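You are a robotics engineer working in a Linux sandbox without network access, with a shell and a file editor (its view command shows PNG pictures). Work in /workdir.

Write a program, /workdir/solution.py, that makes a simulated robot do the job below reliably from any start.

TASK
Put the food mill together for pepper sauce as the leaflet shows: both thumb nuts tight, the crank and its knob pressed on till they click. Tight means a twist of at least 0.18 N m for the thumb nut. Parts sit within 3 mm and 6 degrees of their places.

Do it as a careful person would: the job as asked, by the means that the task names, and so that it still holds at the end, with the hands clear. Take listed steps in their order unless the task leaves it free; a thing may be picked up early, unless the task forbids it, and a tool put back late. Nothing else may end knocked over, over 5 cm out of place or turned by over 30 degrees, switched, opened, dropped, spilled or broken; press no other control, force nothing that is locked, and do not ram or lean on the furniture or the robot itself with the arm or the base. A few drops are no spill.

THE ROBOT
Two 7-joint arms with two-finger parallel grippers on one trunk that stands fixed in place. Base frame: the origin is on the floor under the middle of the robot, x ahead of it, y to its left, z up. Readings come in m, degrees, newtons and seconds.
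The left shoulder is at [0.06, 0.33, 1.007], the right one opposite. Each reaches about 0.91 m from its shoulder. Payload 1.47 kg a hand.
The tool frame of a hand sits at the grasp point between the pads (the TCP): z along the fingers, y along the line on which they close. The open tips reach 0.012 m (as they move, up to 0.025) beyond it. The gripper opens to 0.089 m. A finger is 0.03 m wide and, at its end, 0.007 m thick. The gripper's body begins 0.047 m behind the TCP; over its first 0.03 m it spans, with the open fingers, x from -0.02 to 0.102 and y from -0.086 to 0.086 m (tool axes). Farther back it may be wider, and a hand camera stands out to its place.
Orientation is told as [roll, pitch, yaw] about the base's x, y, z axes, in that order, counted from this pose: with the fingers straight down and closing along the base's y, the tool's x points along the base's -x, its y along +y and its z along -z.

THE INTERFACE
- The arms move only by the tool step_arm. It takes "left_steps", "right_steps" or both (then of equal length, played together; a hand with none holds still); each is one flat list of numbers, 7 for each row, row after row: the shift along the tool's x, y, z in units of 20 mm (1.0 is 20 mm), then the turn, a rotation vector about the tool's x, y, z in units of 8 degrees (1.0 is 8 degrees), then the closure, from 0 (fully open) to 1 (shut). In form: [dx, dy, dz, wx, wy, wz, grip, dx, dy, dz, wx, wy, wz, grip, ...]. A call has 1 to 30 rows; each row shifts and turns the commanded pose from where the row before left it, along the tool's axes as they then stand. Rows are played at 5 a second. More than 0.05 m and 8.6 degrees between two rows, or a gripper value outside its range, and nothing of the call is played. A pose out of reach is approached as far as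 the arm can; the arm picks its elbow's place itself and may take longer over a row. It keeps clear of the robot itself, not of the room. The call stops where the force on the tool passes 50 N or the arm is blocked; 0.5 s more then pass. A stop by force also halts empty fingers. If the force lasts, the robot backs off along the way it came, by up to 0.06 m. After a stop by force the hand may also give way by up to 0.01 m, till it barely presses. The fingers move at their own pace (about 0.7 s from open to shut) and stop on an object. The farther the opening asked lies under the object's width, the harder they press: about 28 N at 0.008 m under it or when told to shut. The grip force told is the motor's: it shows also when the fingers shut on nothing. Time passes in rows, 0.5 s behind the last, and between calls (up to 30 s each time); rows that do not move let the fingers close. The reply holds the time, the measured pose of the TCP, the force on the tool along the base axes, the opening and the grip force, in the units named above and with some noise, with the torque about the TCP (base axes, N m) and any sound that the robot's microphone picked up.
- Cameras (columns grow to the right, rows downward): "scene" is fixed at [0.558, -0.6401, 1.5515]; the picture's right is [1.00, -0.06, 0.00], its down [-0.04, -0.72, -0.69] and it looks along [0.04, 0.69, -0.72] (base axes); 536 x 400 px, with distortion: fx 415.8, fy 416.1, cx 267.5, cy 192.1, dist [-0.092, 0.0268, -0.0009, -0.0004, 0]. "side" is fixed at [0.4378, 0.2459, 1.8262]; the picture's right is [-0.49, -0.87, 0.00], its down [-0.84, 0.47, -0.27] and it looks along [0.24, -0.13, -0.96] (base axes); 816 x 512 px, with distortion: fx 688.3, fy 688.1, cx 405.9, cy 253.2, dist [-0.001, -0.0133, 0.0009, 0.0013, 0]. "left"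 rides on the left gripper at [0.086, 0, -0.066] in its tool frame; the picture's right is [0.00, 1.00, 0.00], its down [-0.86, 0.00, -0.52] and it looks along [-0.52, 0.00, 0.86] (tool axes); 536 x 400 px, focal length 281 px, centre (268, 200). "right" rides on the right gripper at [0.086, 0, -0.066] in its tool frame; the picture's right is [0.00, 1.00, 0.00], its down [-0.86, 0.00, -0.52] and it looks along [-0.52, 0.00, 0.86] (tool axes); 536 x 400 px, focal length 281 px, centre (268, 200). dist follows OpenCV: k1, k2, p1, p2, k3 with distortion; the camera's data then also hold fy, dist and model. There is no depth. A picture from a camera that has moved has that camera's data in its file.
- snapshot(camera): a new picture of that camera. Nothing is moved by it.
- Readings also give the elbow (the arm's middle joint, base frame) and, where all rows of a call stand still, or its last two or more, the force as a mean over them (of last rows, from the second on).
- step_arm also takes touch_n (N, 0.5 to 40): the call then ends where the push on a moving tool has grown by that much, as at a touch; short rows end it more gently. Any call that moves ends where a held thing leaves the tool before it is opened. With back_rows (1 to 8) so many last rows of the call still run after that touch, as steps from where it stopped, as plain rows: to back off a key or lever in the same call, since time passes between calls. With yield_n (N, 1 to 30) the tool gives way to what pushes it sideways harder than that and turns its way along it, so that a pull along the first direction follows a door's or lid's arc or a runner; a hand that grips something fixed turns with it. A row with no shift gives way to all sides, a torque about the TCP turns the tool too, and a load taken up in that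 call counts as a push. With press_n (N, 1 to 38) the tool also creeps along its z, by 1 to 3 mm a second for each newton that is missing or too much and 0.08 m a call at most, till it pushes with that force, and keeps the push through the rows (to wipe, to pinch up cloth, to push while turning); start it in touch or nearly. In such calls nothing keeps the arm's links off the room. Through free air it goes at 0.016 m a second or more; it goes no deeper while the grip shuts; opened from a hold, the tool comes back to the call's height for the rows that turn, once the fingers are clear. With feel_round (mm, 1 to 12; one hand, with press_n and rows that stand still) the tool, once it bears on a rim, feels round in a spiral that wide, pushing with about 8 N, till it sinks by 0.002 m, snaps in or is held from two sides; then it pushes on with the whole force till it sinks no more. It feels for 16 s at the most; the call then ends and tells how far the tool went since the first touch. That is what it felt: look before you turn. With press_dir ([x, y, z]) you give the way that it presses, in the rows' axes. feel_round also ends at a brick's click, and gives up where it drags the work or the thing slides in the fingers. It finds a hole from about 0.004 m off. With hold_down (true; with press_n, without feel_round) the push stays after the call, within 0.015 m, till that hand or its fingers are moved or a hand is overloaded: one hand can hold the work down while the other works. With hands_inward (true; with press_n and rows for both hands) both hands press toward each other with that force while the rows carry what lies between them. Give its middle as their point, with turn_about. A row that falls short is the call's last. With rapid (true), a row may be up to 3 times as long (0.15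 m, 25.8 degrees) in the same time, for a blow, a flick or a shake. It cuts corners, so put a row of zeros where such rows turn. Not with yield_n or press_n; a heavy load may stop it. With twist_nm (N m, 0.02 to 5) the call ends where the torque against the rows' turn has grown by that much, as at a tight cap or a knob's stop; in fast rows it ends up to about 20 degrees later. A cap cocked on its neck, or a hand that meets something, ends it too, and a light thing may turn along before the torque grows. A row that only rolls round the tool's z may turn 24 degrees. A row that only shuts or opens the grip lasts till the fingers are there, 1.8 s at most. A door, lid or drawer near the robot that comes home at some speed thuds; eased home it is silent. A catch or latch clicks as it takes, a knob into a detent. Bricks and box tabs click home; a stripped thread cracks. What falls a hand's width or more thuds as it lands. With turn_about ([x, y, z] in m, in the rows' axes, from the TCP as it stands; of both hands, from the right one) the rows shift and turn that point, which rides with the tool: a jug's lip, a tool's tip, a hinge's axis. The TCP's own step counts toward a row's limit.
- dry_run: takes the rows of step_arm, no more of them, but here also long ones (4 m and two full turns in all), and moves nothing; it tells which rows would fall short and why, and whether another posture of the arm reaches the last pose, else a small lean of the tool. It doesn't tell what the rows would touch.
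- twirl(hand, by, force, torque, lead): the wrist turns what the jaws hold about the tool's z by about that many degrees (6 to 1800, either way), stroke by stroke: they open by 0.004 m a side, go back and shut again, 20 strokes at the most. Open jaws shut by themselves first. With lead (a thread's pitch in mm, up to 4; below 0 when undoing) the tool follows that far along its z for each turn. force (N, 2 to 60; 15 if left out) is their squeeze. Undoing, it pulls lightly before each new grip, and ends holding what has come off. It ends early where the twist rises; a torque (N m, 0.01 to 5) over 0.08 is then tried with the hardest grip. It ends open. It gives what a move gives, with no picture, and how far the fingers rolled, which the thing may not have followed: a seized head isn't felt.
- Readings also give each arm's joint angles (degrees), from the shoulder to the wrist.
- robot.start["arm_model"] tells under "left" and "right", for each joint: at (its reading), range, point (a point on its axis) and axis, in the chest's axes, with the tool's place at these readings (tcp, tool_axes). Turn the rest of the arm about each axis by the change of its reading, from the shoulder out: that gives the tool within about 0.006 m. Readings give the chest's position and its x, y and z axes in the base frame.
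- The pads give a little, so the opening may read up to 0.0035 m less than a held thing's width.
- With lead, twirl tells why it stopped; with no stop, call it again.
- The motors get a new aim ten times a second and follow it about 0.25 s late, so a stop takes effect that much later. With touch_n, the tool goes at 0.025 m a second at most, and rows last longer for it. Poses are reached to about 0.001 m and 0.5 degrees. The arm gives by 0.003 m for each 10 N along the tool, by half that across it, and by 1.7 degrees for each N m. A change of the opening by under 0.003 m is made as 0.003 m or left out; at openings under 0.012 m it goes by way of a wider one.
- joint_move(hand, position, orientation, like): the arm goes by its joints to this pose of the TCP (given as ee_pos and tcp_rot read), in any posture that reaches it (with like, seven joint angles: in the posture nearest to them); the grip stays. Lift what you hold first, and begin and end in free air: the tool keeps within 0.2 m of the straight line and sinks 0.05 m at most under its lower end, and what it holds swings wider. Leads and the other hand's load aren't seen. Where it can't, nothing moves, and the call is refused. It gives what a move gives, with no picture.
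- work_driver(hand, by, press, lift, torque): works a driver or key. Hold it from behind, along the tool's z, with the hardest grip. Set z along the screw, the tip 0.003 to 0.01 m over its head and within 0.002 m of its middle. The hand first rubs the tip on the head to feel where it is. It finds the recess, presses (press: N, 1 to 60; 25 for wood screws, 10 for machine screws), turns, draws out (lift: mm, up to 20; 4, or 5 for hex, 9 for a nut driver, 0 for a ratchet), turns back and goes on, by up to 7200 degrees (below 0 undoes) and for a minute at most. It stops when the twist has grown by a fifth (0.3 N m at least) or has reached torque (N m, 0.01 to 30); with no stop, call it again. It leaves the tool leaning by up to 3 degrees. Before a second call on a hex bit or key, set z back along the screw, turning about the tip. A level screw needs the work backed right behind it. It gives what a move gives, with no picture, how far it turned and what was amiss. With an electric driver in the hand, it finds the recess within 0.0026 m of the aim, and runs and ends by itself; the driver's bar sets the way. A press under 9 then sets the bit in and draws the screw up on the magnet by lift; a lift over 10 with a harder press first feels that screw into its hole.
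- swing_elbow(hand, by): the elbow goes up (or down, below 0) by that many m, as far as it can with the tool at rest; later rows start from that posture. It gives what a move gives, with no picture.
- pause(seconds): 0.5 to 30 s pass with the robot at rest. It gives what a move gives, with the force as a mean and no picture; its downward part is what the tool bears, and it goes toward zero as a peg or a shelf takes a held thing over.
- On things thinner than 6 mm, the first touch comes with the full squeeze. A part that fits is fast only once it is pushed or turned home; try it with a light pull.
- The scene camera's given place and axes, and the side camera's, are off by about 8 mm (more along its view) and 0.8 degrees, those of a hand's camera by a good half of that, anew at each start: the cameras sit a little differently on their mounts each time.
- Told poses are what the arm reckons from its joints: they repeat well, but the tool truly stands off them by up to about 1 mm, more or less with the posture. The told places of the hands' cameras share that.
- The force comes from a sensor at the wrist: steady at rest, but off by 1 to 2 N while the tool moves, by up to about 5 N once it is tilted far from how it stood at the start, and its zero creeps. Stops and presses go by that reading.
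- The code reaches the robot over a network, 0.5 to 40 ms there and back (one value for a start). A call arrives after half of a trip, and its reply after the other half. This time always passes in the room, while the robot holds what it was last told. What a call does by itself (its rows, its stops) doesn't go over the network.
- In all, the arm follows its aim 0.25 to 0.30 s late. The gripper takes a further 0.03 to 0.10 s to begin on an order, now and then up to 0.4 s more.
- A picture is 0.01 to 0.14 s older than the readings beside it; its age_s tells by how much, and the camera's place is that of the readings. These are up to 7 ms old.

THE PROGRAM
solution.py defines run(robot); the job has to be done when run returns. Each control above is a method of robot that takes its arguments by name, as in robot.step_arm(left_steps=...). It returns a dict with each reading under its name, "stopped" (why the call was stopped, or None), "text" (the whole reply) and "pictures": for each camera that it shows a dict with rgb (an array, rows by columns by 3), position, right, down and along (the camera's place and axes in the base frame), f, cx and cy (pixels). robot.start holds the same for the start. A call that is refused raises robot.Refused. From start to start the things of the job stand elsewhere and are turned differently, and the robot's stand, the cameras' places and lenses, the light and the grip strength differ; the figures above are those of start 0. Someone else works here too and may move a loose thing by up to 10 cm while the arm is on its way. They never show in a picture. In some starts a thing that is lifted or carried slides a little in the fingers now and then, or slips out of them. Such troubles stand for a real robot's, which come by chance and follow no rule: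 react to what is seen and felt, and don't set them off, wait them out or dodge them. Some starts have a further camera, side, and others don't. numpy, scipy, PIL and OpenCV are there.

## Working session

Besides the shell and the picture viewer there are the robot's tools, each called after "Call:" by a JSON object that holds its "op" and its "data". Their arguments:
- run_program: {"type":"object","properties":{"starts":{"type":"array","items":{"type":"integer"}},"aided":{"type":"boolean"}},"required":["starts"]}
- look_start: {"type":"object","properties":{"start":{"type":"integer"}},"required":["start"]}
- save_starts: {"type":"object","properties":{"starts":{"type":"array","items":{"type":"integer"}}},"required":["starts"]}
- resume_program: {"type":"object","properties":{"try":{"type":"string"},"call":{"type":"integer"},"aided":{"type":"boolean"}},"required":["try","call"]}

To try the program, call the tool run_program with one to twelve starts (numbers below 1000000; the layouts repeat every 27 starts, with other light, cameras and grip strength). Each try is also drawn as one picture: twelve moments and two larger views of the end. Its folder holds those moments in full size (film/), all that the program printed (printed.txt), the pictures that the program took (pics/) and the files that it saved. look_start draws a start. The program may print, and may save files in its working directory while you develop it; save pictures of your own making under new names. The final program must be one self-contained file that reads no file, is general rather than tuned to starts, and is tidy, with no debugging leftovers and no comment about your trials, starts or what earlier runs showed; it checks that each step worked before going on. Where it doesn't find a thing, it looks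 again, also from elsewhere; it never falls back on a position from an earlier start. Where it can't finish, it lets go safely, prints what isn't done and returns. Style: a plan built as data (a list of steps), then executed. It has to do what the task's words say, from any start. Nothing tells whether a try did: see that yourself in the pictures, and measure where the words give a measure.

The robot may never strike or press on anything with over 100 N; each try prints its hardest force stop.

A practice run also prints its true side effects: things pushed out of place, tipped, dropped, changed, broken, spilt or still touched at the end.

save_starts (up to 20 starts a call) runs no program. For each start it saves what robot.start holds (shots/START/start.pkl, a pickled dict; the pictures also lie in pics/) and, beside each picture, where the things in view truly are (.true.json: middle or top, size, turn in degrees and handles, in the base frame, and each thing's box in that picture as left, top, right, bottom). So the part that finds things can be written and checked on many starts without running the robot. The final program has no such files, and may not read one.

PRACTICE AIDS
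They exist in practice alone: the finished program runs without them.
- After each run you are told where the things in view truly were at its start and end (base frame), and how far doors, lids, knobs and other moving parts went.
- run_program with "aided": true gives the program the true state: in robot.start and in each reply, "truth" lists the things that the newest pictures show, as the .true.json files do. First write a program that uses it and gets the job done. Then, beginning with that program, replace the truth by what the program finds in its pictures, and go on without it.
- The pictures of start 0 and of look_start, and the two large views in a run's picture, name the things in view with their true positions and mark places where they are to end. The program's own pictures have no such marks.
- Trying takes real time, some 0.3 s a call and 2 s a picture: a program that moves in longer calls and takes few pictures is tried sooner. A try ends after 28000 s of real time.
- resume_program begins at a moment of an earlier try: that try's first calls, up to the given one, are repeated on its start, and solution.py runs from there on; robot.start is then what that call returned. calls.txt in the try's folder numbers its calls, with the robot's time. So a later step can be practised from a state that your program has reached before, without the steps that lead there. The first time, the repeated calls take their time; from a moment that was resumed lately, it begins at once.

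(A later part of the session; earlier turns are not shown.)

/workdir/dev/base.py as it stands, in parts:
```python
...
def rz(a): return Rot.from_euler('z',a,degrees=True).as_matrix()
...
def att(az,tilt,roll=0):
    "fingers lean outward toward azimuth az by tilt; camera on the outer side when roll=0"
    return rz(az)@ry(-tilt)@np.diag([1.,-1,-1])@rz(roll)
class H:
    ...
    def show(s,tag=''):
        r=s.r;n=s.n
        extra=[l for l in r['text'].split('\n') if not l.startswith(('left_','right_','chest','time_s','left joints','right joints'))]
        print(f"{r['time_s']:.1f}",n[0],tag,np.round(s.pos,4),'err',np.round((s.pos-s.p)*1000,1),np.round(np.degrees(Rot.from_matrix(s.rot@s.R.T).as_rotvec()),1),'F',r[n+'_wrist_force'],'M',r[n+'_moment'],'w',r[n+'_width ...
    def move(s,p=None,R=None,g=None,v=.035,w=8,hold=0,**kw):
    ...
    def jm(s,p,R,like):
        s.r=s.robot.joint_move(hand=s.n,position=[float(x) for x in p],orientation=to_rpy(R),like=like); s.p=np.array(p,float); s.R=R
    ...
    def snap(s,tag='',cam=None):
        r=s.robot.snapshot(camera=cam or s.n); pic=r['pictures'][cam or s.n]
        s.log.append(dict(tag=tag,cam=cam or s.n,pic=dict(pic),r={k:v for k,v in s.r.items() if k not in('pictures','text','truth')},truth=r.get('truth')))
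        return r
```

Call:
{"op": "run_program", "data": {"starts": [0], "aided": true}}

```text
start 0: the program ran to its end; ended at 142 s after 139 calls; force stops 0; side effects: none; picture: runs/004_start0/film.png
truly, at the start (base frame, m): food mill bowl middle [0.733, 0.098, 0.815], turned -92.0 degrees; sieve disc middle [0.586, 0.292, 0.751], turned 176.0 degrees; mill paddle middle [0.76, 0.335, 0.799], turned -60.0 degrees; spacer sleeve middle [0.573, 0.391, 0.751], turned 155.0 degrees; cross bar middle [0.63, -0.05, 0.748], turned -2.0 degrees; thumb nut middle [0.554, -0.109, 0.748], turned 179.0 degrees; thumb nut middle [0.63, -0.272, 0.748], turned 161.0 degrees; mill crank middle [0.648, -0.139, 0.751], turned -65.0 degrees; crank knob middle [0.767, -0.129, 0.759], turned -169.0 degrees
truly, at the end (base frame, m): food mill bowl middle [0.733, 0.098, 0.815], turned -92.0 degrees; sieve disc middle [0.586, 0.292, 0.751], turned 176.0 degrees; mill paddle middle [0.76, 0.335, 0.799], turned -60.0 degrees; spacer sleeve middle [0.573, 0.391, 0.751], turned 155.0 degrees; cross bar middle [0.63, -0.05, 0.748], turned -2.0 degrees; thumb nut middle [0.554, -0.109, 0.748], turned 179.0 degrees; thumb nut middle [0.63, -0.272, 0.748], turned 161.0 degrees; mill crank middle [0.648, -0.139, 0.751], turned -65.0 degrees; crank knob middle [0.767, -0.129, 0.759], turned -169.0 degrees
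truly, parts that move: gift box left inner wall turns from 90 (shut) to 0 (open) degrees: -0 at the start, -0 to -0 on the way, -0 at the end; gift box left wall top turns from 90 (shut) to 0 (open) degrees: -0 at the start, -0 to -0 on the way, -0 at the end; gift box left outer wall turns from 90 (shut) to 0 (open) degrees: -0 at the start, -0 to -0 on the way, -0 at the end; gift box left front ear turns from 90 (shut) to 0 (open) degrees: -0 at the start, -0 to -0 on the way, -0 at the end; gift box left back ear turns from 90 (shut) to 0 (open) degrees: 0 at the start, 0 to 0 on the way, 0 at the end; gift box left lid wing turns from 90 (shut) to 0 (open) degrees: 0 at the start, 0 to 0 on the way, 0 at the end; gift box front wall turns from 90 (shut) to 0 (open) degrees: 0 at the start, 0 to 0 on the way, 0 at the end
.02, -0.04] w 0.0888 0.0  
107.2 r g0.2 [ 0.6    -0.37    0.8594] err [ 0.   0.  -0.6] [-0.1  0.1  0.2] F [-0.5, 0.0, 1.1] M [0.0, -0.01, -0.01] w 0.0708 0.1  
108.5 r g0.4 [ 0.6    -0.3699  0.8594] err [ 0.   0.1 -0.6] [-0.1  0.1  0.2] F [-0.7, 0.2, 1.0] M [-0.02, -0.04, -0.02] w 0.0528 0.0  
109.9 r g0.6 [ 0.6    -0.37    0.8594] err [ 0.   0.  -0.6] [-0.1  0.1  0.2] F [-0.5, 0.1, 0.9] M [-0.02, -0.03, -0.02] w 0.036 0.0  
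111.2 r g0.7 [ 0.5999 -0.3699  0.8594] err [-0.1  0.1 -0.6] [-0.1  0.1  0.2] F [-0.7, 0.3, 1.1] M [-0.04, -0.05, -0.03] w 0.0267 0.1  
112.6 r g0.8 [ 0.6    -0.37    0.8594] err [ 0.   0.  -0.6] [-0.1  0.1  0.2] F [-0.4, 0.2, 0.9] M [-0.03, 0.0, -0.02] w 0.018 0.0  
113.9 r g0.9 [ 0.6    -0.3699  0.8594] err [ 0.   0.1 -0.6] [-0.1  0.1  0.2] F [-0.6, 0.4, 1.2] M [-0.07, -0.02, -0.04] w 0.0081 0.1  
115.3 r g1 [ 0.5999 -0.37    0.8594] err [-0.1  0.  -0.6] [-0.1  0.1  0.2] F [-0.5, 0.2, 0.8] M [-0.03, -0.03, -0.02] w 0.0 21.8  
117.0 r g0 [ 0.5999 -0.3699  0.8594] err [-0.1  0.1 -0.6] [-0.1  0.1  0.2] F [-0.6, 0.3, 1.0] M [-0.05, -0.04, -0.03] w 0.0888 0.2  
117.8 r [0.0005, 0, 0] [ 0.6009 -0.37    0.8594] err [ 0.4  0.  -0.6] [-0.1  0.1  0.2] F [-0.2, 0.5, 1.0] M [-0.07, 0.02, -0.04] w 0.0888 0.1  
118.5 r [0.0005, 0, 0] [ 0.601  -0.37    0.8595] err [ 0.   0.  -0.5] [-0.1  0.1  0.2] F [-0.3, 0.3, 0.9] M [-0.04, 0.01, -0.03] w 0.0888 0.1  
119.3 r [0, 0.0005, 0] [ 0.6009 -0.37    0.8595] err [-0.1 -0.5 -0.5] [-0.1  0.1  0.2] F [-0.2, 0.2, 1.2] M [-0.04, 0.03, -0.03] w 0.0888 0.2  
120.0 r [0, 0.0005, 0] [ 0.6011 -0.3689  0.8596] err [ 0.1  0.1 -0.4] [-0.1  0.1  0.2] F [-0.3, 0.2, 0.9] M [-0.03, 0.0, -0.03] w 0.0888 0.1  
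120.8 r [0, -0.001, 0] [ 0.6009 -0.3698  0.8596] err [-0.1  0.2 -0.4] [-0.1  0.1  0.2] F [-0.5, 0.4, 1.2] M [-0.06, -0.01, -0.04] w 0.0888 0.2  
121.5 r [-0.001, 0, 0] [ 0.6009 -0.3698  0.8596] err [ 0.9  0.2 -0.4] [-0.1  0.1  0.2] F [-0.5, 0.5, 1.0] M [-0.07, -0.02, -0.05] w 0.0888 0.1  
122.2 r [0, 0, 0.0005] [ 0.5998 -0.3699  0.8608] err [-0.2  0.1  0.3] [-0.1  0.1  0.2] F [-0.5, 0.4, 0.7] M [-0.05, -0.04, -0.04] w 0.0888 0.0  
123.0 r [0, 0, -0.0005] [ 0.5999 -0.3698  0.8593] err [-0.1  0.2 -0.7] [-0.1  0.1  0.2] F [-0.3, 0.0, 1.1] M [0.0, 0.02, -0.02] w 0.0888 0.0  
129.8 l  [0.4498 0.2001 1.    ] err [-0.2  0.1  0. ] [-0.1 -0.2  0.2] F [-0.4, -0.3, -0.2] M [0.05, -0.06, 0.0] w 0.0888 0.1  
133.1 l  [0.4506 0.1805 1.1002] err [0.6 0.5 0.2] [ 0.2 -0.1  0.3] F [0.7, -1.1, -0.8] M [-0.22, 0.02, -0.14] w 0.0888 0.0
```

```bash
cd /workdir/runs/004_start0; ls; cut -c1-150 printed.txt | head -50; python3 - <<'E'
import pickle,cv2,numpy as np
L=pickle.load(open('log.pkl','rb'))
print([(i,l['tag'],l['cam'][0]) for i,l in enumerate(L)])
sel=[0,1,13,17,20,37]+list(range(len(L)-4,len(L)-1))
ims=[L[i]['pic']['rgb'][:,:,::-1] for i in sel]
cv2.imwrite('/tmp/a.png',np.vstack([np.hstack(ims[i:i+3]) for i in(0,3,6)]))
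E
```

```text
calls.txt
film
film.png
log.pkl
pics
printed.txt
solution.py
/workdir/runs/004_start0 True 2
3.6 l jm [0.5999 0.2995 1.0198] err [-0.1 -0.5 -0.2] [-0.3 -0.   0. ] F [-0.1, -0.4, 0.0] M [0.05, 0.01, 0.01] w 0.0888 0.0  
[31.3, -7.6, -27.2, 127.4, -10.1, 29.7, 11.0]
4.6 l pause [0.5999 0.2994 1.0202] err [-0.1 -0.6  0.2] [-0.2 -0.  -0. ] F [0.0, -0.5, 0.1] M [0.06, 0.02, 0.03] w 0.0888 0.2  
8.6 r jm [ 0.5998 -0.2002  1.0197] err [-0.2 -0.2 -0.3] [-0.1 -0.   0.2] F [-0.3, 0.4, 1.7] M [-0.05, 0.09, -0.04] w 0.0888 0.1  
[25.8, -3.6, -10.4, 123.3, -15.5, 31.9, 26.0]
9.6 r pause [ 0.5998 -0.2     1.0197] err [-0.2  0.  -0.3] [-0.1  0.  -0.1] F [-0.1, 0.4, 1.5] M [-0.06, 0.1, -0.05] w 0.0888 0.1  
11.0 l mv [0.586  0.2921 0.9096] err [ 0.   0.1 -0.4] [-0.2 -0.  -0. ] F [0.4, 0.0, 0.3] M [0.0, 0.08, -0.01] w 0.0888 0.1  
12.0 l   p [0.5856 0.2922 0.9098] err [-0.4  0.2 -0.2] [-0.2 -0.  -0.1] F [-0.2, -0.7, 0.1] M [0.09, 0.0, 0.05] w 0.0888 0.1  
13.3 l mv [0.5865 0.292  0.9099] err [ 0.5  0.  -0.1] [ 0.  -0.1  0. ] F [0.3, -0.3, 0.0] M [0.05, 0.04, 0.0] w 0.0888 0.1  
14.3 l   p [0.586  0.2922 0.91  ] err [0.  0.2 0. ] [ 0.  -0.1  0. ] F [0.0, -0.3, -0.3] M [0.04, 0.0, 0.0] w 0.0888 0.1  
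16.3 l mv [0.5862 0.2917 0.91  ] err [ 0.2 -0.3  0. ] [-0.1 -0.2  0.2] F [0.0, -0.4, 0.2] M [0.06, 0.0, 0.0] w 0.0888 0.2  
17.3 l   p [0.5861 0.2919 0.9098] err [ 0.1 -0.1 -0.2] [-0.1 -0.2 -0. ] F [-0.1, -0.1, 0.1] M [0.01, -0.02, 0.01] w 0.0888 0.0  
20.4 l mv [0.5858 0.2919 0.9098] err [-0.2 -0.1 -0.2] [ 0.2 -0.2  0.1] F [0.0, -0.1, -0.1] M [0.02, -0.01, 0.01] w 0.0888 0.1  
21.4 l   p [0.5858 0.2919 0.9098] err [-0.2 -0.1 -0.2] [ 0.2 -0.2  0.3] F [-0.1, 0.0, -0.2] M [0.0, -0.02, 0.01] w 0.0888 0.1  
23.4 l mv [0.5856 0.2922 0.9098] err [-0.4  0.2 -0.2] [-0.2 -0.1 -0.2] F [0.0, 0.0, 0.0] M [0.0, 0.01, 0.01] w 0.0888 0.1  
24.4 l   p [0.5856 0.292  0.9098] err [-0.4  0.  -0.2] [-0.2 -0.1  0. ] F [-0.1, 0.0, -0.4] M [0.0, -0.02, 0.0] w 0.0888 0.0  
27.0 l mv [0.5859 0.2922 0.9096] err [-0.1  0.2 -0.4] [-0.  -0.   0.2] F [0.1, -0.5, -0.1] M [0.05, 0.03, 0.01] w 0.0888 0.0  
28.0 l   p [0.5858 0.2919 0.9096] err [-0.2 -0.1 -0.4] [0.1 0.1 0.1] F [0.1, -0.5, -0.3] M [0.04, 0.01, 0.01] w 0.0888 0.1  
30.7 l mv [0.5858 0.2918 0.9098] err [-0.2 -0.2 -0.2] [-0.1 -0.1 -0.1] F [-0.6, -0.1, 0.4] M [0.0, -0.05, -0.03] w 0.0888 0.0  
31.7 l   p [0.5859 0.2921 0.9096] err [-0.1  0.1 -0.4] [-0.1 -0.1 -0.1] F [-0.5, -0.1, 0.2] M [0.02, -0.04, -0.02] w 0.0888 0.1  
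34.1 l mv [0.5859 0.292  0.9099] err [-0.1  0.  -0.1] [-0.1  0.1  0.1] F [-0.2, -0.1, -0.2] M [0.01, -0.03, 0.01] w 0.0888 0.1  
35.1 l   p [0.5859 0.2919 0.9098] err [-0.1 -0.1 -0.2] [-0.   0.1 -0.1] F [-0.4, 0.0, 0.0] M [-0.02, -0.07, 0.01] w 0.0888 0.1  
39.3 l mv [0.5855 0.2913 0.9099] err [-0.5 -0.7 -0.1] [0.  0.  0.1] F [-0.2, -0.5, -0.1] M [0.05, -0.01, 0.04] w 0.0888 0.1  
40.3 l   p [0.5855 0.2909 0.9089] err [-0.5 -1.1 -1.1] [0.1 0.  0.1] F [-0.5, -0.2, 0.2] M [0.01, 0.0, 0.02] w 0.0888 0.0  
41.5 l mv [0.586  0.2924 0.8093] err [ 0.   0.4 -0.7] [ 0.  -0.3  0.2] F [-0.1, -0.2, 0.3] M [0.03, 0.04, 0.02] w 0.0888 0.0  
42.5 l   p [0.5855 0.2918 0.8095] err [-0.5 -0.2 -0.5] [ 0.  -0.3  0.1] F [-0.2, -0.2, -0.1] M [0.02, -0.01, 0.01] w 0.0888 0.1  
43.8 l mv [0.5862 0.2914 0.8099] err [ 0.2 -0.6 -0.1] [-0.  -0.1 -0. ] F [-0.3, -0.1, -0.6] M [0.0, -0.07, 0.0] w 0.0888 0.2  
44.8 l   p [0.5857 0.2911 0.8097] err [-0.3 -0.9 -0.3] [-0.1 -0.1 -0. ] F [-0.4, 0.1, -0.1] M [-0.02, -0.06, 0.01] w 0.0888 0.1  
[28.9, 62.2, -54.5, 69.4, -130.5, -71.5, 155.4]
47.1 l g0 [0.5996 0.3291 0.8593] err [-0.4 -0.9 -0.7] [0.1 0.1 0.1] F [-0.2, -0.3, -0.1] M [0.03, -0.01, 0.01] w 0.0888 0.0  
49.4 l g0.2 [0.5998 0.3305 0.8603] err [-0.2  0.5  0.3] [0.1 0.1 0.1] F [-0.3, -0.1, 0.0] M [0.02, -0.03, 0.0] w 0.0708 0.0  
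50.8 l g0.4 [0.5998 0.3305 0.8603] err [-0.2  0.5  0.3] [0.1 0.1 0.1] F [-0.6, 0.2, 0.1] M [-0.03, -0.06, -0.01] w 0.0528 0.1  
52.1 l g0.6 [0.5998 0.3305 0.8603] err [-0.2  0.5  0.3] [0.1 0.1 0.1] F [-0.3, -0.2, -0.1] M [0.03, -0.03, 0.01] w 0.036 0.0  
53.5 l g0.7 [0.5998 0.3305 0.8603] err [-0.2  0.5  0.3] [0.1 0.1 0.1] F [-0.3, -0.2, -0.3] M [0.03, -0.04, 0.01] w 0.0267 0.0  
54.9 l g0.8 [0.5998 0.3305 0.8603] err [-0.2  0.5  0.3] [0.1 0.1 0.1] F [-0.3, -0.1, -0.2] M [0.02, -0.03, 0.0] w 0.018 0.0  
56.2 l g0.9 [0.5999 0.3306 0.8603] err [-0.1  0.6  0.3] [0.1 0.1 0.1] F [0.1, -0.4, 0.0] M [0.05, 0.03, 0.01] w 0.0081 0.0  
57.5 l g1 [0.5999 0.3306 0.8603] err [-0.1  0.6  0.3] [0.1 0.1 0.1] F [-0.2, -0.3, -0.1] M [0.04, -0.02, 0.01] w 0.0 22.3  
59.3 l g0 [0.5998 0.3306 0.8603] err [-0.2  0.6  0.3] [0.1 0.1 0.1] F [-0.5, -0.5, 0.2] M [0.06, -0.05, 0.02] w 0.0888 0.0  
60.1 l [0.0005, 0, 0] [0.6008 0.3306 0.8603] err [0.3 0.6 0.3] [0.1 0.1 0.1] F [-0.3, -0.1, -0.1] M [0.01, -0.03, 0.0] w 0.0888 0.1  
60.8 l [0.0005, 0, 0] [0.6007 0.3306 0.8603] err [-0.3  0.6  0.3] [0.1 0.1 0.1] F [-0.3, -0.3, -0.2] M [0.03, -0.04, 0.01] w 0.0888 0.0  
61.5 l [0, 0.0005, 0] [0.6008 0.3306 0.8603] err [-0.2  0.1  0.3] [0.1 0.1 0.1] F [-0.6, -0.1, 0.0] M [0.01, -0.07, 0.0] w 0.0888 0.0  
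62.3 l [0, 0.0005, 0] [0.6008 0.3306 0.8603] err [-0.2 -0.4  0.3] [0.1 0.1 0.1] F [-0.1, -0.1, -0.1] M [0.01, -0.01, 0.0] w 0.0888 0.1  
63.0 l [0, -0.001, 0] [0.6008 0.3306 0.8603] err [-0.2  0.6  0.3] [0.1 0.1 0.1] F [-0.5, -0.4, 0.0] M [0.05, -0.06, 0.02] w 0.0888 0.1  
63.8 l [-0.001, 0, 0] [0.6008 0.3306 0.8603] err [0.8 0.6 0.3] [0.1 0.1 0.1] F [-0.5, -0.4, -0.1] M [0.05, -0.06, 0.02] w 0.0888 0.1  
64.5 l [0, 0, 0.0005] [0.6008 0.3306 0.8603] err [ 0.8  0.6 -0.2] [0.1 0.1 0.1] F [-0.4, -0.4, -0.2] M [0.05, -0.05, 0.02] w 0.0888 0.0  
65.2 l [0, 0, -0.0005] [0.6008 0.3306 0.8603] err [0.8 0.6 0.3] [0.1 0.1 0.1] F [-0.3, -0.3, -0.1] M [0.04, -0.04, 0.01] w 0.0888 0.2  
68.3 r mv [ 0.6308 -0.1995  0.9104] err [0.8 0.5 0.4] [-0.1  0.  -0.2] F [-0.3, 0.6, 1.3] M [-0.08, 0.04, -0.06] w 0.0888 0.1  
69.3 r   p [ 0.6303 -0.1995  0.9099] err [ 0.3  0.5 -0.1] [-0.1  0.  -0.1] F [-0.3, 0.4, 1.8] M [-0.06, 0.09, -0.05] w 0.0888 0.0  
70.8 r mv [ 0.6297 -0.1997  0.9091] err [-0.3  0.3 -0.9] [-0.1  0.3  0. ] F [-0.2, 0.0, -0.6] M [-0.01, -0.01, -0.01] w 0.0888 0.0  
[(0, 'over', 'l'), (1, 'over', 'r'), (2, 'cal', 'l'), (3, 'cal', 'l'), (4, 'cal', 'l'), (5, 'cal', 'l'), (6, 'cal', 'l'), (7, 'cal', 'l'), (8, 'cal', 'l'), (9, 'cal', 'l'), (10, 'cal', 'l'), (11, 'cal', 'l'), (12, 'cal', 'l'), (13, 'fing', 'l'), (14, 'fing', 'l'), (15, 'fing', 'l'), (16, 'fing', 'l'), (17, 'fing', 'l'), (18, 'fing', 'l'), (19, 'fing', 'l'), (20, 'fing', 'l'), (21, 'fing', 'l'), (22, 'cal', 'r'), (23, 'cal', 'r'), (24, 'cal', 'r'), (25, 'cal', 'r'), (26, 'cal', 'r'), (27, 'cal', 'r'), (28, 'cal', 'r'), (29, 'cal', 'r'), (30, 'cal', 'r'), (31, 'cal', 'r'), (32, 'cal', 'r'), (33, 'fing', 'r'), (34, 'fing', 'r'), (35, 'fing', 'r'), (36, 'fing', 'r'), (37, 'fing', 'r'), (38, 'fing', 'r'), (39, 'fing', 'r'),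 (40, 'fing', 'r'), (41, 'fing', 'r'), (42, 'grip', 'l'), (43, 'grip', 'l'), (44, 'grip', 'l'), (45, 'grip', 'l')]
```

View /tmp/a.png

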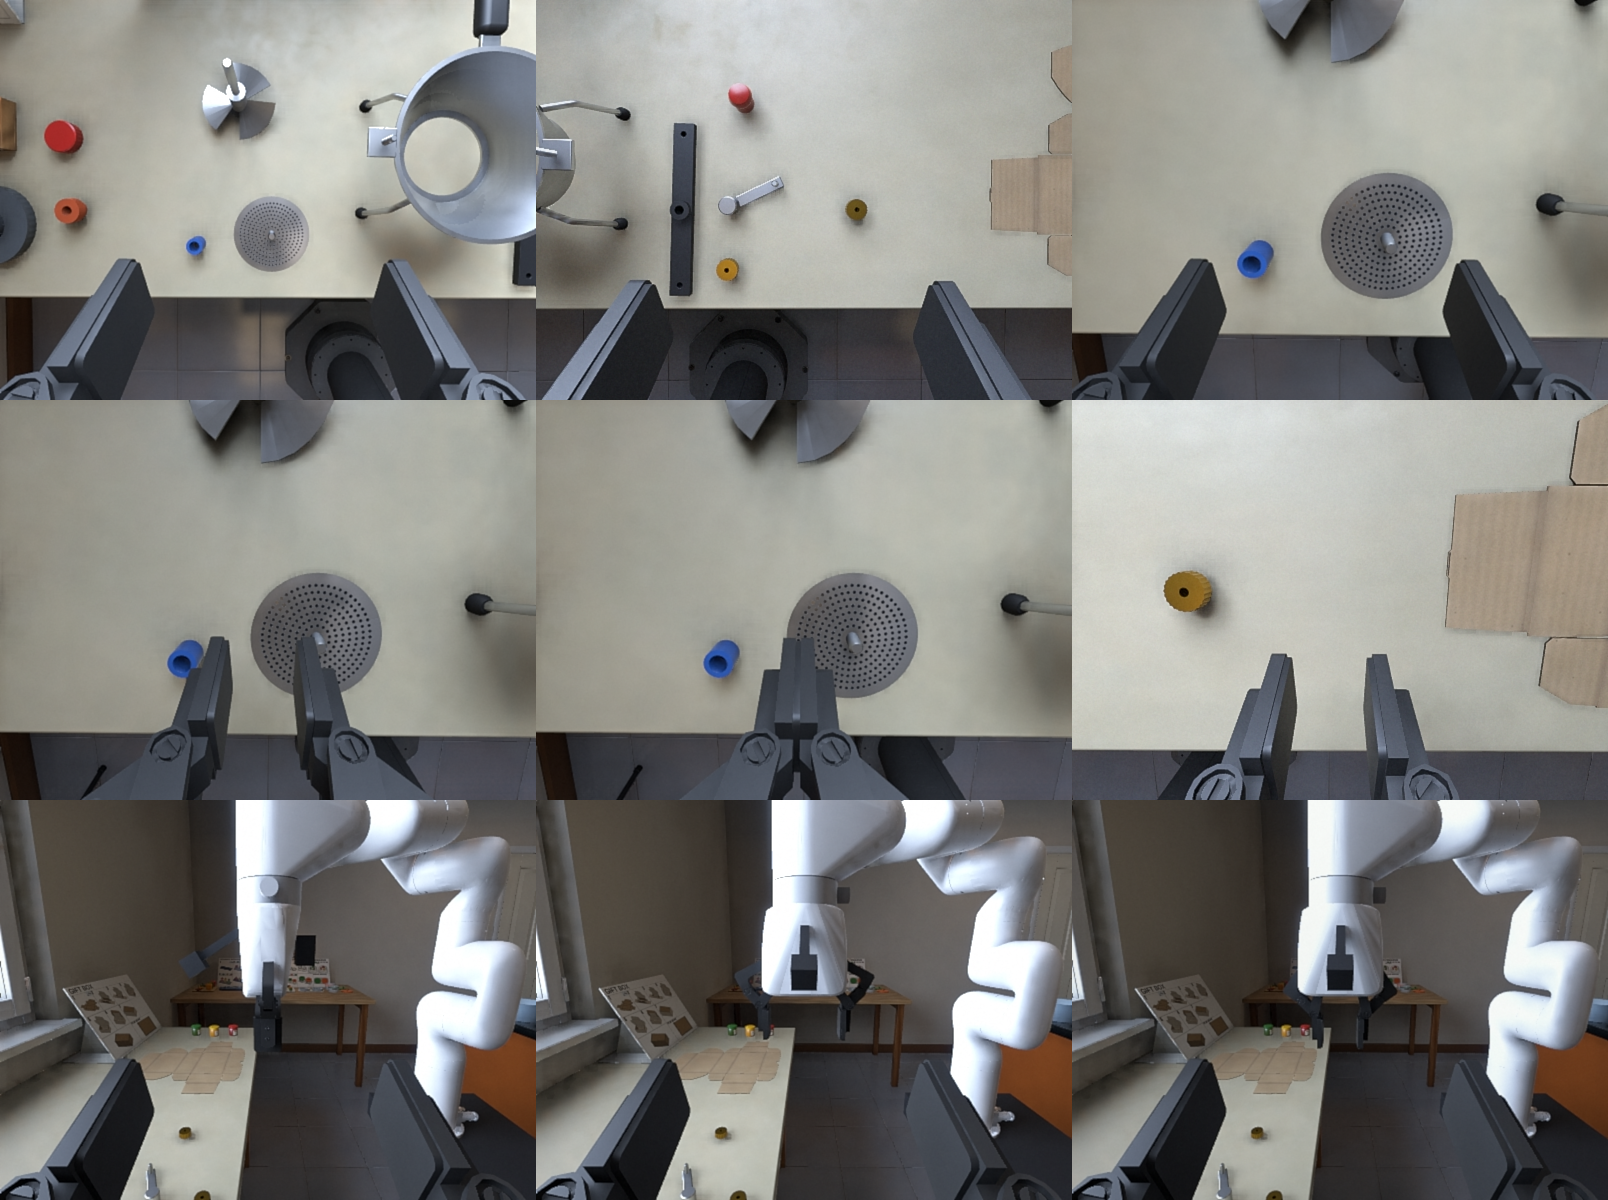

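```bash
cd /workdir
cat >> dev/base.py <<'E'
def tip(w): return -.030+np.sqrt(.055**2-(.035465-(.0888-w)/2)**2)
def gw(w): return float(np.clip(1-w/.0888,0,1))
LIKE=[0,10,0,100,0,60,0]
def azim(h,p): return np.degrees(np.arctan2(p[1]-(.33 if h.n=='left' else -.33),p[0]-.06))
def run(robot):
    log=[]
    try: go(robot,log)
    finally: pickle.dump(log,open('log.pkl','wb'))
E
cat > dev/e2.py <<'E'
def go(robot,log):
    L=H(robot,'left',log); R=H(robot,'right',log)
    T={t['name']:t for t in robot.start['truth']}
    for h,y in((L,.3),(R,-.2)): h.jm([.6,y,1.02],att(0,30),LIKE)
    # bowl views
    for p,az,t in(([.69,.1,.97],-15,30),([.66,.2,.93],-30,30),([.6,.15,.93],-15,70),([.56,.13,.86],-15,85),([.66,.2,.97],-60,50),([.7,.02,.93],-20,35)):
        L.move(p,att(az,t),hold=2); L.show(); L.snap('bowl')
    L.move([.7,.33,.95],att(0,30))
    for p,az,t in(([.72,.335,.88],0,30),([.70,.335,.86],0,60),([.68,.335,.83],0,80),([.72,.39,.86],-45,50),([.73,.3,.88],45,30)):
        L.move(p,att(az,t),hold=2); L.show(); L.snap('paddle')
    L.move([.6,.33,1.02],att(0,30))
    for h,o,sg,items in((R,L,1,[('thumb nut',.027,.004),('mill crank',.023,.005),('crank knob',.025,.012),('cross bar',.026,.002)]),(L,R,-1,[('spacer sleeve',.021,.006),('sieve disc',.008,.006),('mill paddle',.01,.09)])):
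        h.jm([.6,-.3*sg,1.02],att(0,30),LIKE)
        Ro=att(-90*sg,121); o.jm(np.array([.5,.09*sg,1.1])-Ro@[.086,0,-.066],Ro,[60,10,0,100,0,60,0]); o.show('viewer')
        for name,w,low in items:
            c=np.array(T[name]['centre']); c[2]=.74; az=azim(h,c); yaw=T[name]['yaw']
            if name=='cross bar': az=yaw
            if name=='mill crank': az=yaw+90; c+=rz(yaw)@[-.0305,0,0]
            A=att(az,30); p=c+[0,0,low+.0075]-A@[0,0,tip(w)]
            h.move(p+[0,0,.08],A,g=gw(w+.03),hold=2); h.snap('pre '+name)
            h.move(p,v=.02,hold=2); h.snap('at '+name); h.show(name)
            h.move(g=1,hold=2); h.show('closed'); h.snap('grip '+name)
            h.move(p+[0,0,.06],hold=4); h.show('lift'); h.snap('held '+name)
            off=A.T@(c-p)
            h.move([.55,-.25*sg,1.1])
            for t in(30,70,110):
                B=att(90*sg,t)
                h.move(np.array([.5,-(.15 if name=='cross bar' and t<50 else .09 if name in('cross bar','sieve disc','mill paddle') else .05)*sg,1.12])-B@off,B,hold=2); h.show('show'); o.r=h.r; o.snap('under '+name)
            h.move([.55,-.25*sg,1.1],A); h.move(p+[0,0,.06]); h.snap('back '+name); h.move(p+[0,0,.001],v=.015); h.move(g=gw(w+.03)); h.move(p+[0,0,.12])
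E
cat dev/base.py dev/e2.py > solution.py
```

```text
(no output)
```

Call:
{"op": "run_program", "data": {"starts": [0], "aided": true}}

```text
start 0: the program crashed; ended at 39 s after 28 calls; force stops 0; side effects: none; picture: runs/005_start0/film.png
truly, at the start (base frame, m): food mill bowl middle [0.733, 0.098, 0.815], turned -92.0 degrees; sieve disc middle [0.586, 0.292, 0.751], turned 176.0 degrees; mill paddle middle [0.76, 0.335, 0.799], turned -60.0 degrees; spacer sleeve middle [0.573, 0.391, 0.751], turned 155.0 degrees; cross bar middle [0.63, -0.05, 0.748], turned -2.0 degrees; thumb nut middle [0.554, -0.109, 0.748], turned 179.0 degrees; thumb nut middle [0.63, -0.272, 0.748], turned 161.0 degrees; mill crank middle [0.648, -0.139, 0.751], turned -65.0 degrees; crank knob middle [0.767, -0.129, 0.759], turned -169.0 degrees
truly, at the end (base frame, m): food mill bowl middle [0.733, 0.098, 0.815], turned -92.0 degrees; sieve disc middle [0.586, 0.292, 0.751], turned 176.0 degrees; mill paddle middle [0.76, 0.335, 0.799], turned -60.0 degrees; spacer sleeve middle [0.573, 0.391, 0.751], turned 155.0 degrees; cross bar middle [0.63, -0.05, 0.748], turned -2.0 degrees; thumb nut middle [0.554, -0.109, 0.748], turned 179.0 degrees; thumb nut middle [0.63, -0.272, 0.748], turned 161.0 degrees; mill crank middle [0.648, -0.139, 0.751], turned -65.0 degrees; crank knob middle [0.767, -0.129, 0.759], turned -169.0 degrees; rubber bung middle [0.618, 0.549, 0.753], turned 180.0 degrees; airlock cap middle [0.713, 0.564, 0.748], turned 180.0 degrees; gift box left inner wall middle [0.649, -0.479, 0.741], turned to -0.0 degrees (shut 90.0, open 0.0); gift box left wall top middle [0.649, -0.51, 0.741], turned to -0.0 degrees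 (shut 90.0, open 0.0); jar lid middle [0.598, 0.659, 0.757], turned 180.0 degrees; airlock middle [0.728, 0.664, 0.779], turned 180.0 degrees; gift box left outer wall middle [0.649, -0.541, 0.741], turned to -0.0 degrees (shut 90.0, open 0.0)
truly, parts that move: gift box left inner wall turns from 90 (shut) to 0 (open) degrees: -0 at the start, -0 to -0 on the way, -0 at the end; gift box left wall top turns from 90 (shut) to 0 (open) degrees: -0 at the start, -0 to -0 on the way, -0 at the end; gift box left outer wall turns from 90 (shut) to 0 (open) degrees: -0 at the start, -0 to -0 on the way, -0 at the end; gift box left front ear turns from 90 (shut) to 0 (open) degrees: -0 at the start, -0 to -0 on the way, -0 at the end
 w 0.0888 0.0  
11.7 l  [0.6601 0.1998 0.9304] err [ 0.1 -0.2  0.4] [ 0.2 -0.  -0. ] F [-0.1, -0.3, 0.0] M [0.03, 0.02, 0.01] w 0.0888 0.0  
14.4 l  [0.6001 0.1499 0.9299] err [ 0.1 -0.1 -0.1] [0.3 0.  0.2] F [0.1, -1.0, -0.2] M [0.04, 0.03, 0.11] w 0.0888 0.1  
16.1 l  [0.5602 0.1301 0.8599] err [ 0.2  0.1 -0.1] [ 0.  -0.2 -0.1] F [-0.1, -1.1, 0.2] M [-0.01, 0.08, 0.14] w 0.0888 0.0  
18.6 l  [0.6606 0.2002 0.97  ] err [0.6 0.2 0. ] [ 0.1  0.  -0.1] F [0.3, -0.6, -0.1] M [0.02, 0.06, -0.01] w 0.0888 0.2  
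20.8 l  [0.6998 0.0202 0.9306] err [-0.2  0.2  0.6] [-0.1 -0.2 -0. ] F [-0.2, -0.6, 0.5] M [0.08, 0.04, 0.05] w 0.0888 0.2  
26.3 l  [0.7201 0.3356 0.8803] err [0.1 0.6 0.3] [-0.2 -0.1 -0.3] F [-0.1, -0.4, 0.3] M [0.05, 0.03, 0.02] w 0.0888 0.0  
28.0 l  [0.7003 0.3354 0.8604] err [0.3 0.4 0.4] [-0.   0.2  0. ] F [-0.1, -0.9, 0.1] M [0.06, 0.05, 0.09] w 0.0888 0.1  
29.6 l  [0.6802 0.3354 0.8311] err [0.2 0.4 1.1] [ 0.1  0.3 -0.1] F [-0.2, -0.7, 0.4] M [0.01, 0.1, 0.08] w 0.0888 0.0  
31.9 l  [0.7208 0.3898 0.8611] err [ 0.8 -0.2  1.1] [-0.   0.  -0.1] F [0.4, -0.9, -0.7] M [0.0, 0.02, 0.0] w 0.0888 0.1  
35.4 l  [0.7278 0.3209 0.8752] err [-2.2 20.9 -4.8] [  0.   -4.8 -19.8] F [-0.3, -0.3, 0.4] M [0.03, 0.01, 0.01] w 0.0888 0.1  ['left hand out of reach, approached as far as the arm can: row 10 (row 10: joint 7 at its end (1 is at the shoulder); short by 0.005 m and 5.0 degrees)']
Traceback (most recent call last):
  File "solution.py", line 51, in run
    try: go(robot,log)
         ~~^^^^^^^^^^^
  File "solution.py", line 66, in go
    Ro=att(-90*sg,121); o.jm(np.array([.5,.09*sg,1.1])-Ro@[.086,0,-.066],Ro,[60,10,0,100,0,60,0]); o.show('viewer')
                        ~~~~^^^^^^^^^^^^^^^^^^^^^^^^^^^^^^^^^^^^^^^^^^^^^^^^^^^^^^^^^^^^^^^^^^^^^
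  File "solution.py", line 39, in jm
    s.r=s.robot.joint_move(hand=s.n,position=[float(x) for x in p],orientation=to_rpy(R),like=like); s.p=np.array(p,float); s.R=R
        ~~~~~~~~~~~~~~~~~~^^^^^^^^^^^^^^^^^^^^^^^^^^^^^^^^^^^^^^^^^^^^^^^^^^^^^^^^^^^^^^^^^^^^^^^^^
Refused: it found no way there; nothing moved
```

```bash
cd /workdir && python3 - <<'E'
s=open('dev/e2.py').read()
a=s.index('    # bowl views'); b=s.index('    for h,o,sg')
s=s[:a]+s[b:]
s=s.replace("h.jm([.6,-.3*sg,1.02],att(0,30),LIKE)","h.move([.6,-.3*sg,1.02],att(0,30)); print(h.r[h.n+'_joint angles']); o.move([.6,.3*sg,1.05],att(0,20))")
s=s.replace("o.jm(np.array([.5,.09*sg,1.1])-Ro@[.086,0,-.066],Ro,[60,10,0,100,0,60,0]);","o.move([.5,.2*sg,1.05],att(-90*sg,20)); o.move(np.array([.5,.09*sg,1.1])-Ro@[.086,0,-.066],Ro);")
s=s.replace("A=att(az,30); p=c+[0,0,low+.0075]","tl=30 if name in('crank knob','mill paddle') else 15; A=att(az,tl); p=c+[0,0,low+.015*np.sin(np.radians(tl))]")
open('dev/e2.py','w').write(s)
E
cat dev/base.py dev/e2.py > solution.py
```

```text
(no output)
```

Call:
{"op": "run_program", "data": {"starts": [0], "aided": true}}

```text
start 0: the program ran to its end; ended at 218 s after 157 calls; force stops 0; side effects: none; picture: runs/006_start0/film.png
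truly, at the start (base frame, m): food mill bowl middle [0.733, 0.098, 0.815], turned -92.0 degrees; sieve disc middle [0.586, 0.292, 0.751], turned 176.0 degrees; mill paddle middle [0.76, 0.335, 0.799], turned -60.0 degrees; spacer sleeve middle [0.573, 0.391, 0.751], turned 155.0 degrees; cross bar middle [0.63, -0.05, 0.748], turned -2.0 degrees; thumb nut middle [0.554, -0.109, 0.748], turned 179.0 degrees; thumb nut middle [0.63, -0.272, 0.748], turned 161.0 degrees; mill crank middle [0.648, -0.139, 0.751], turned -65.0 degrees; crank knob middle [0.767, -0.129, 0.759], turned -169.0 degrees
truly, at the end (base frame, m): food mill bowl middle [0.733, 0.098, 0.815], turned -92.0 degrees; sieve disc middle [0.585, 0.291, 0.751], turned 177.0 degrees; mill paddle middle [0.76, 0.334, 0.799], turned -60.0 degrees; spacer sleeve middle [0.573, 0.391, 0.751], turned 155.0 degrees; cross bar middle [0.63, -0.05, 0.748], turned -2.0 degrees; thumb nut middle [0.554, -0.109, 0.748], turned 179.0 degrees; thumb nut middle [0.63, -0.271, 0.748], turned 162.0 degrees; mill crank middle [0.649, -0.138, 0.751], turned -62.0 degrees; crank knob middle [0.767, -0.128, 0.759], turned -169.0 degrees; leaflet middle [1.022, 0.27, 0.873], turned -82.0 degrees; airlock cap middle [0.713, 0.564, 0.748], turned 180.0 degrees; rubber bung middle [0.618, 0.549, 0.753], turned 180.0 degrees; airlock middle [0.728, 0.664, 0.779], turned 180.0 degrees; drying block middle [0.728, 0.664, 0.751], turned -90.0 degrees; jar lid middle [0.598, 0.659, 0.757], turned 180.0 degrees
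truly, parts that move: gift box left inner wall turns from 90 (shut) to 0 (open) degrees: -0 at the start, -0 to -0 on the way, -0 at the end; gift box left wall top turns from 90 (shut) to 0 (open) degrees: -0 at the start, -0 to -0 on the way, -0 at the end; gift box left outer wall turns from 90 (shut) to 0 (open) degrees: -0 at the start, -0 to -0 on the way, -0 at the end; gift box left front ear turns from 90 (shut) to 0 (open) degrees: -0 at the start, -0 to -0 on the way, -0 at the end; gift box left back ear turns from 90 (shut) to 0 (open) degrees: 0 at the start, 0 to 0 on the way, 0 at the end; gift box left lid wing turns from 90 (shut) to 0 (open) degrees: 0 at the start, 0 to 0 on the way, 0 at the end
0.0048  1.135 ] err [  4.7 -15.7  74.7] [ 0.8 -1.7  1.8] F [2.1, 2.7, -1.1] M [0.34, -0.09, 0.26] w 0.0561 0.0  
140.8 l spacer sleeve [0.5656 0.3898 0.7737] err [-1.  -0.4 -0.3] [-0.1  0.3 -0. ] F [-0.3, -0.2, -0.1] M [0.02, -0.03, 0.0] w 0.0507 0.0  
142.3 l closed [0.5656 0.3899 0.7737] err [-1.  -0.3 -0.3] [-0.1  0.2 -0. ] F [-0.5, -0.5, -0.1] M [0.07, -0.06, 0.01] w 0.0207 27.8  
144.1 l lift [0.5661 0.3904 0.8339] err [-0.5  0.2 -0.1] [-0.1  0.2 -0. ] F [-0.4, -0.4, -0.4] M [0.06, -0.06, 0.01] w 0.0207 28.1  
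150.0 l show [0.5007 0.0648 1.152 ] err [ 0.7 -0.2  0.8] [-0.2  0.3 -0. ] F [0.0, -0.6, -0.1] M [0.05, 0.01, -0.01] w 0.0207 27.8  
152.1 l show [0.5004 0.0813 1.1343] err [ 0.4 -0.3  0.1] [-0.   0.3 -0.4] F [0.6, -1.1, -0.7] M [-0.07, 0.06, -0.11] w 0.0207 27.9  
154.3 l show [0.5002 0.0833 1.1113] err [ 0.2 -0.   0.7] [0.  0.3 0. ] F [0.6, -1.2, -0.4] M [-0.17, 0.01, -0.11] w 0.0207 27.8  
167.7 l sieve disc [0.5783 0.2918 0.7737] err [-1.3 -0.7 -0.1] [-0.2  0.3 -0. ] F [-0.1, -0.7, 0.1] M [0.1, 0.0, 0.03] w 0.0381 0.0  
169.3 l closed [0.5783 0.2918 0.7737] err [-1.3 -0.7 -0.1] [-0.2  0.2 -0. ] F [0.0, -0.4, 0.2] M [0.09, -0.02, 0.0] w 0.0099 27.8  
171.0 l lift [0.5781 0.292  0.8338] err [-1.5 -0.5 -0. ] [-0.2  0.3 -0. ] F [-0.2, -0.4, -1.0] M [0.07, -0.02, 0.01] w 0.0099 27.6  
176.3 l show [0.5002 0.105  1.1514] err [0.2 0.1 0.4] [-0.2  0.4 -0.1] F [0.2, -0.8, -0.9] M [0.09, 0.04, -0.02] w 0.0099 28.0  
178.5 l show [0.4998 0.1212 1.1349] err [-0.2 -0.2  0.8] [-0.1  0.4  0.1] F [0.7, -0.9, -1.4] M [-0.05, 0.07, -0.11] w 0.0099 28.3  
180.6 l show [0.4998 0.1232 1.1116] err [-0.2  0.1  0.9] [ 0.   0.1 -0. ] F [0.8, -1.3, -1.5] M [-0.19, 0.0, -0.13] w 0.0099 27.4  
194.4 l mill paddle [0.7463 0.3339 0.8584] err [-1.3 -1.  -0.6] [-0.3  0.5 -0.1] F [-0.4, -0.3, -0.2] M [0.05, -0.04, 0.01] w 0.0408 0.0  
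195.9 l closed [0.7464 0.334  0.8584] err [-1.2 -0.9 -0.6] [-0.3  0.5 -0.1] F [0.1, -0.3, -0.1] M [0.08, -0.02, 0.02] w 0.0099 27.6  
197.7 l lift [0.7466 0.3341 0.9184] err [-1.  -0.8 -0.6] [-0.3  0.5 -0.1] F [-0.3, -0.2, -1.5] M [0.02, 0.01, 0.0] w 0.0099 28.1  
203.5 l show [0.5005 0.1026 1.2399] err [0.5 0.2 0.9] [-0.3  0.2 -0.1] F [0.0, -0.7, -1.9] M [0.07, 0.02, -0.01] w 0.0099 27.8  
205.7 l show [0.5008 0.1763 1.204 ] err [0.8 0.3 0.8] [-0.   0.3  0.1] F [0.5, -1.1, -1.9] M [0.07, 0.06, -0.09] w 0.0099 27.6  
207.8 l show [0.5002 0.2099 1.1287] err [0.2 0.5 0.3] [-0.2  0.1  0.1] F [0.7, -1.4, -2.4] M [-0.1, 0.01, -0.12] w 0.0099 27.6
```

```bash
cd /workdir/runs/006_start0; grep -E "closed|lift|viewer" printed.txt | cut -c1-220 | head -10; python3 - <<'E'
import pickle,cv2,numpy as np
L=pickle.load(open('log.pkl','rb'))
ims=[]
for i,l in enumerate(L):
    if l['tag'].startswith('under'):
        im=l['pic']['rgb'][:,:,::-1].copy(); 
        im=(255*(im/255.)**.7).astype(np.uint8)
        if 'bar' not in l['tag'] and l['cam']=='left': im=cv2.resize(im[60:260,134:402],None,fx=2,fy=2,interpolation=cv2.INTER_CUBIC)
        cv2.putText(im,str(i),(3,14),0,.5,(0,255,255)); ims.append(im)
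cv2.imwrite('/tmp/a.png',np.vstack([np.hstack(ims[i:i+3]) for i in(0,3,6,9)]))
cv2.imwrite('/tmp/b.png',np.vstack([np.hstack(ims[i:i+3])[150:] for i in(12,15,18)]))
E
```

```text
15.8 l viewer [ 0.5012 -0.0093  1.0606] err [1.2 1.6 0.3] [0.2 0.1 0.2] F [1.1, -1.0, -0.4] M [-0.23, -0.03, -0.17] w 0.0888 0.0  
21.0 r closed [ 0.6229 -0.2725  0.7722] err [-0.7  0.2  0.4] [-0.   0.1  0.2] F [0.1, 0.1, 1.0] M [0.02, 0.06, 0.01] w 0.0267 28.5  
22.8 r lift [ 0.6235 -0.2728  0.8321] err [-0.1 -0.1  0.3] [-0.   0.1  0.2] F [-0.1, 0.4, 0.2] M [-0.08, 0.03, -0.03] w 0.0267 28.0  
47.1 r closed [ 0.6288 -0.1138  0.7734] err [-0.5  0.3  0.4] [ 0.3 -0.1  0.2] F [0.1, 0.2, 1.0] M [-0.03, 0.03, 0.0] w 0.0228 28.2  
48.9 r lift [ 0.6288 -0.1142  0.8331] err [-0.5 -0.1  0.1] [ 0.3 -0.1  0.2] F [-0.3, -0.1, 0.4] M [0.02, 0.01, -0.01] w 0.0228 28.0  
72.8 r closed [ 0.7548 -0.132   0.7816] err [-0.2  0.4  0.5] [-0.1 -0.1  0.1] F [0.1, 0.4, 1.9] M [-0.09, 0.15, -0.05] w 0.0288 27.6  
74.6 r lift [ 0.7551 -0.1318  0.8413] err [0.1 0.6 0.2] [-0.1 -0.1  0.1] F [-0.4, 0.5, 1.3] M [-0.09, 0.05, -0.06] w 0.0288 28.0  
100.1 r closed [ 0.6387 -0.0588  0.8476] err [15.1 -9.  77.7] [ 0.3 -1.5  2. ] F [0.2, 0.4, 1.1] M [-0.06, 0.07, -0.03] w 0.0 22.1  
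101.8 r lift [ 0.6365 -0.0586  0.9073] err [12.9 -8.8 77.4] [ 0.3 -1.5  2. ] F [-0.5, 0.1, 1.1] M [-0.02, -0.02, -0.02] w 0.0 21.5  
136.9 r viewer [ 0.5047 -0.0048  1.135 ] err [  4.7 -15.7  74.7] [ 0.8 -1.7  1.8] F [2.1, 2.7, -1.1] M [0.34, -0.09, 0.26] w 0.0561 0.0  
```

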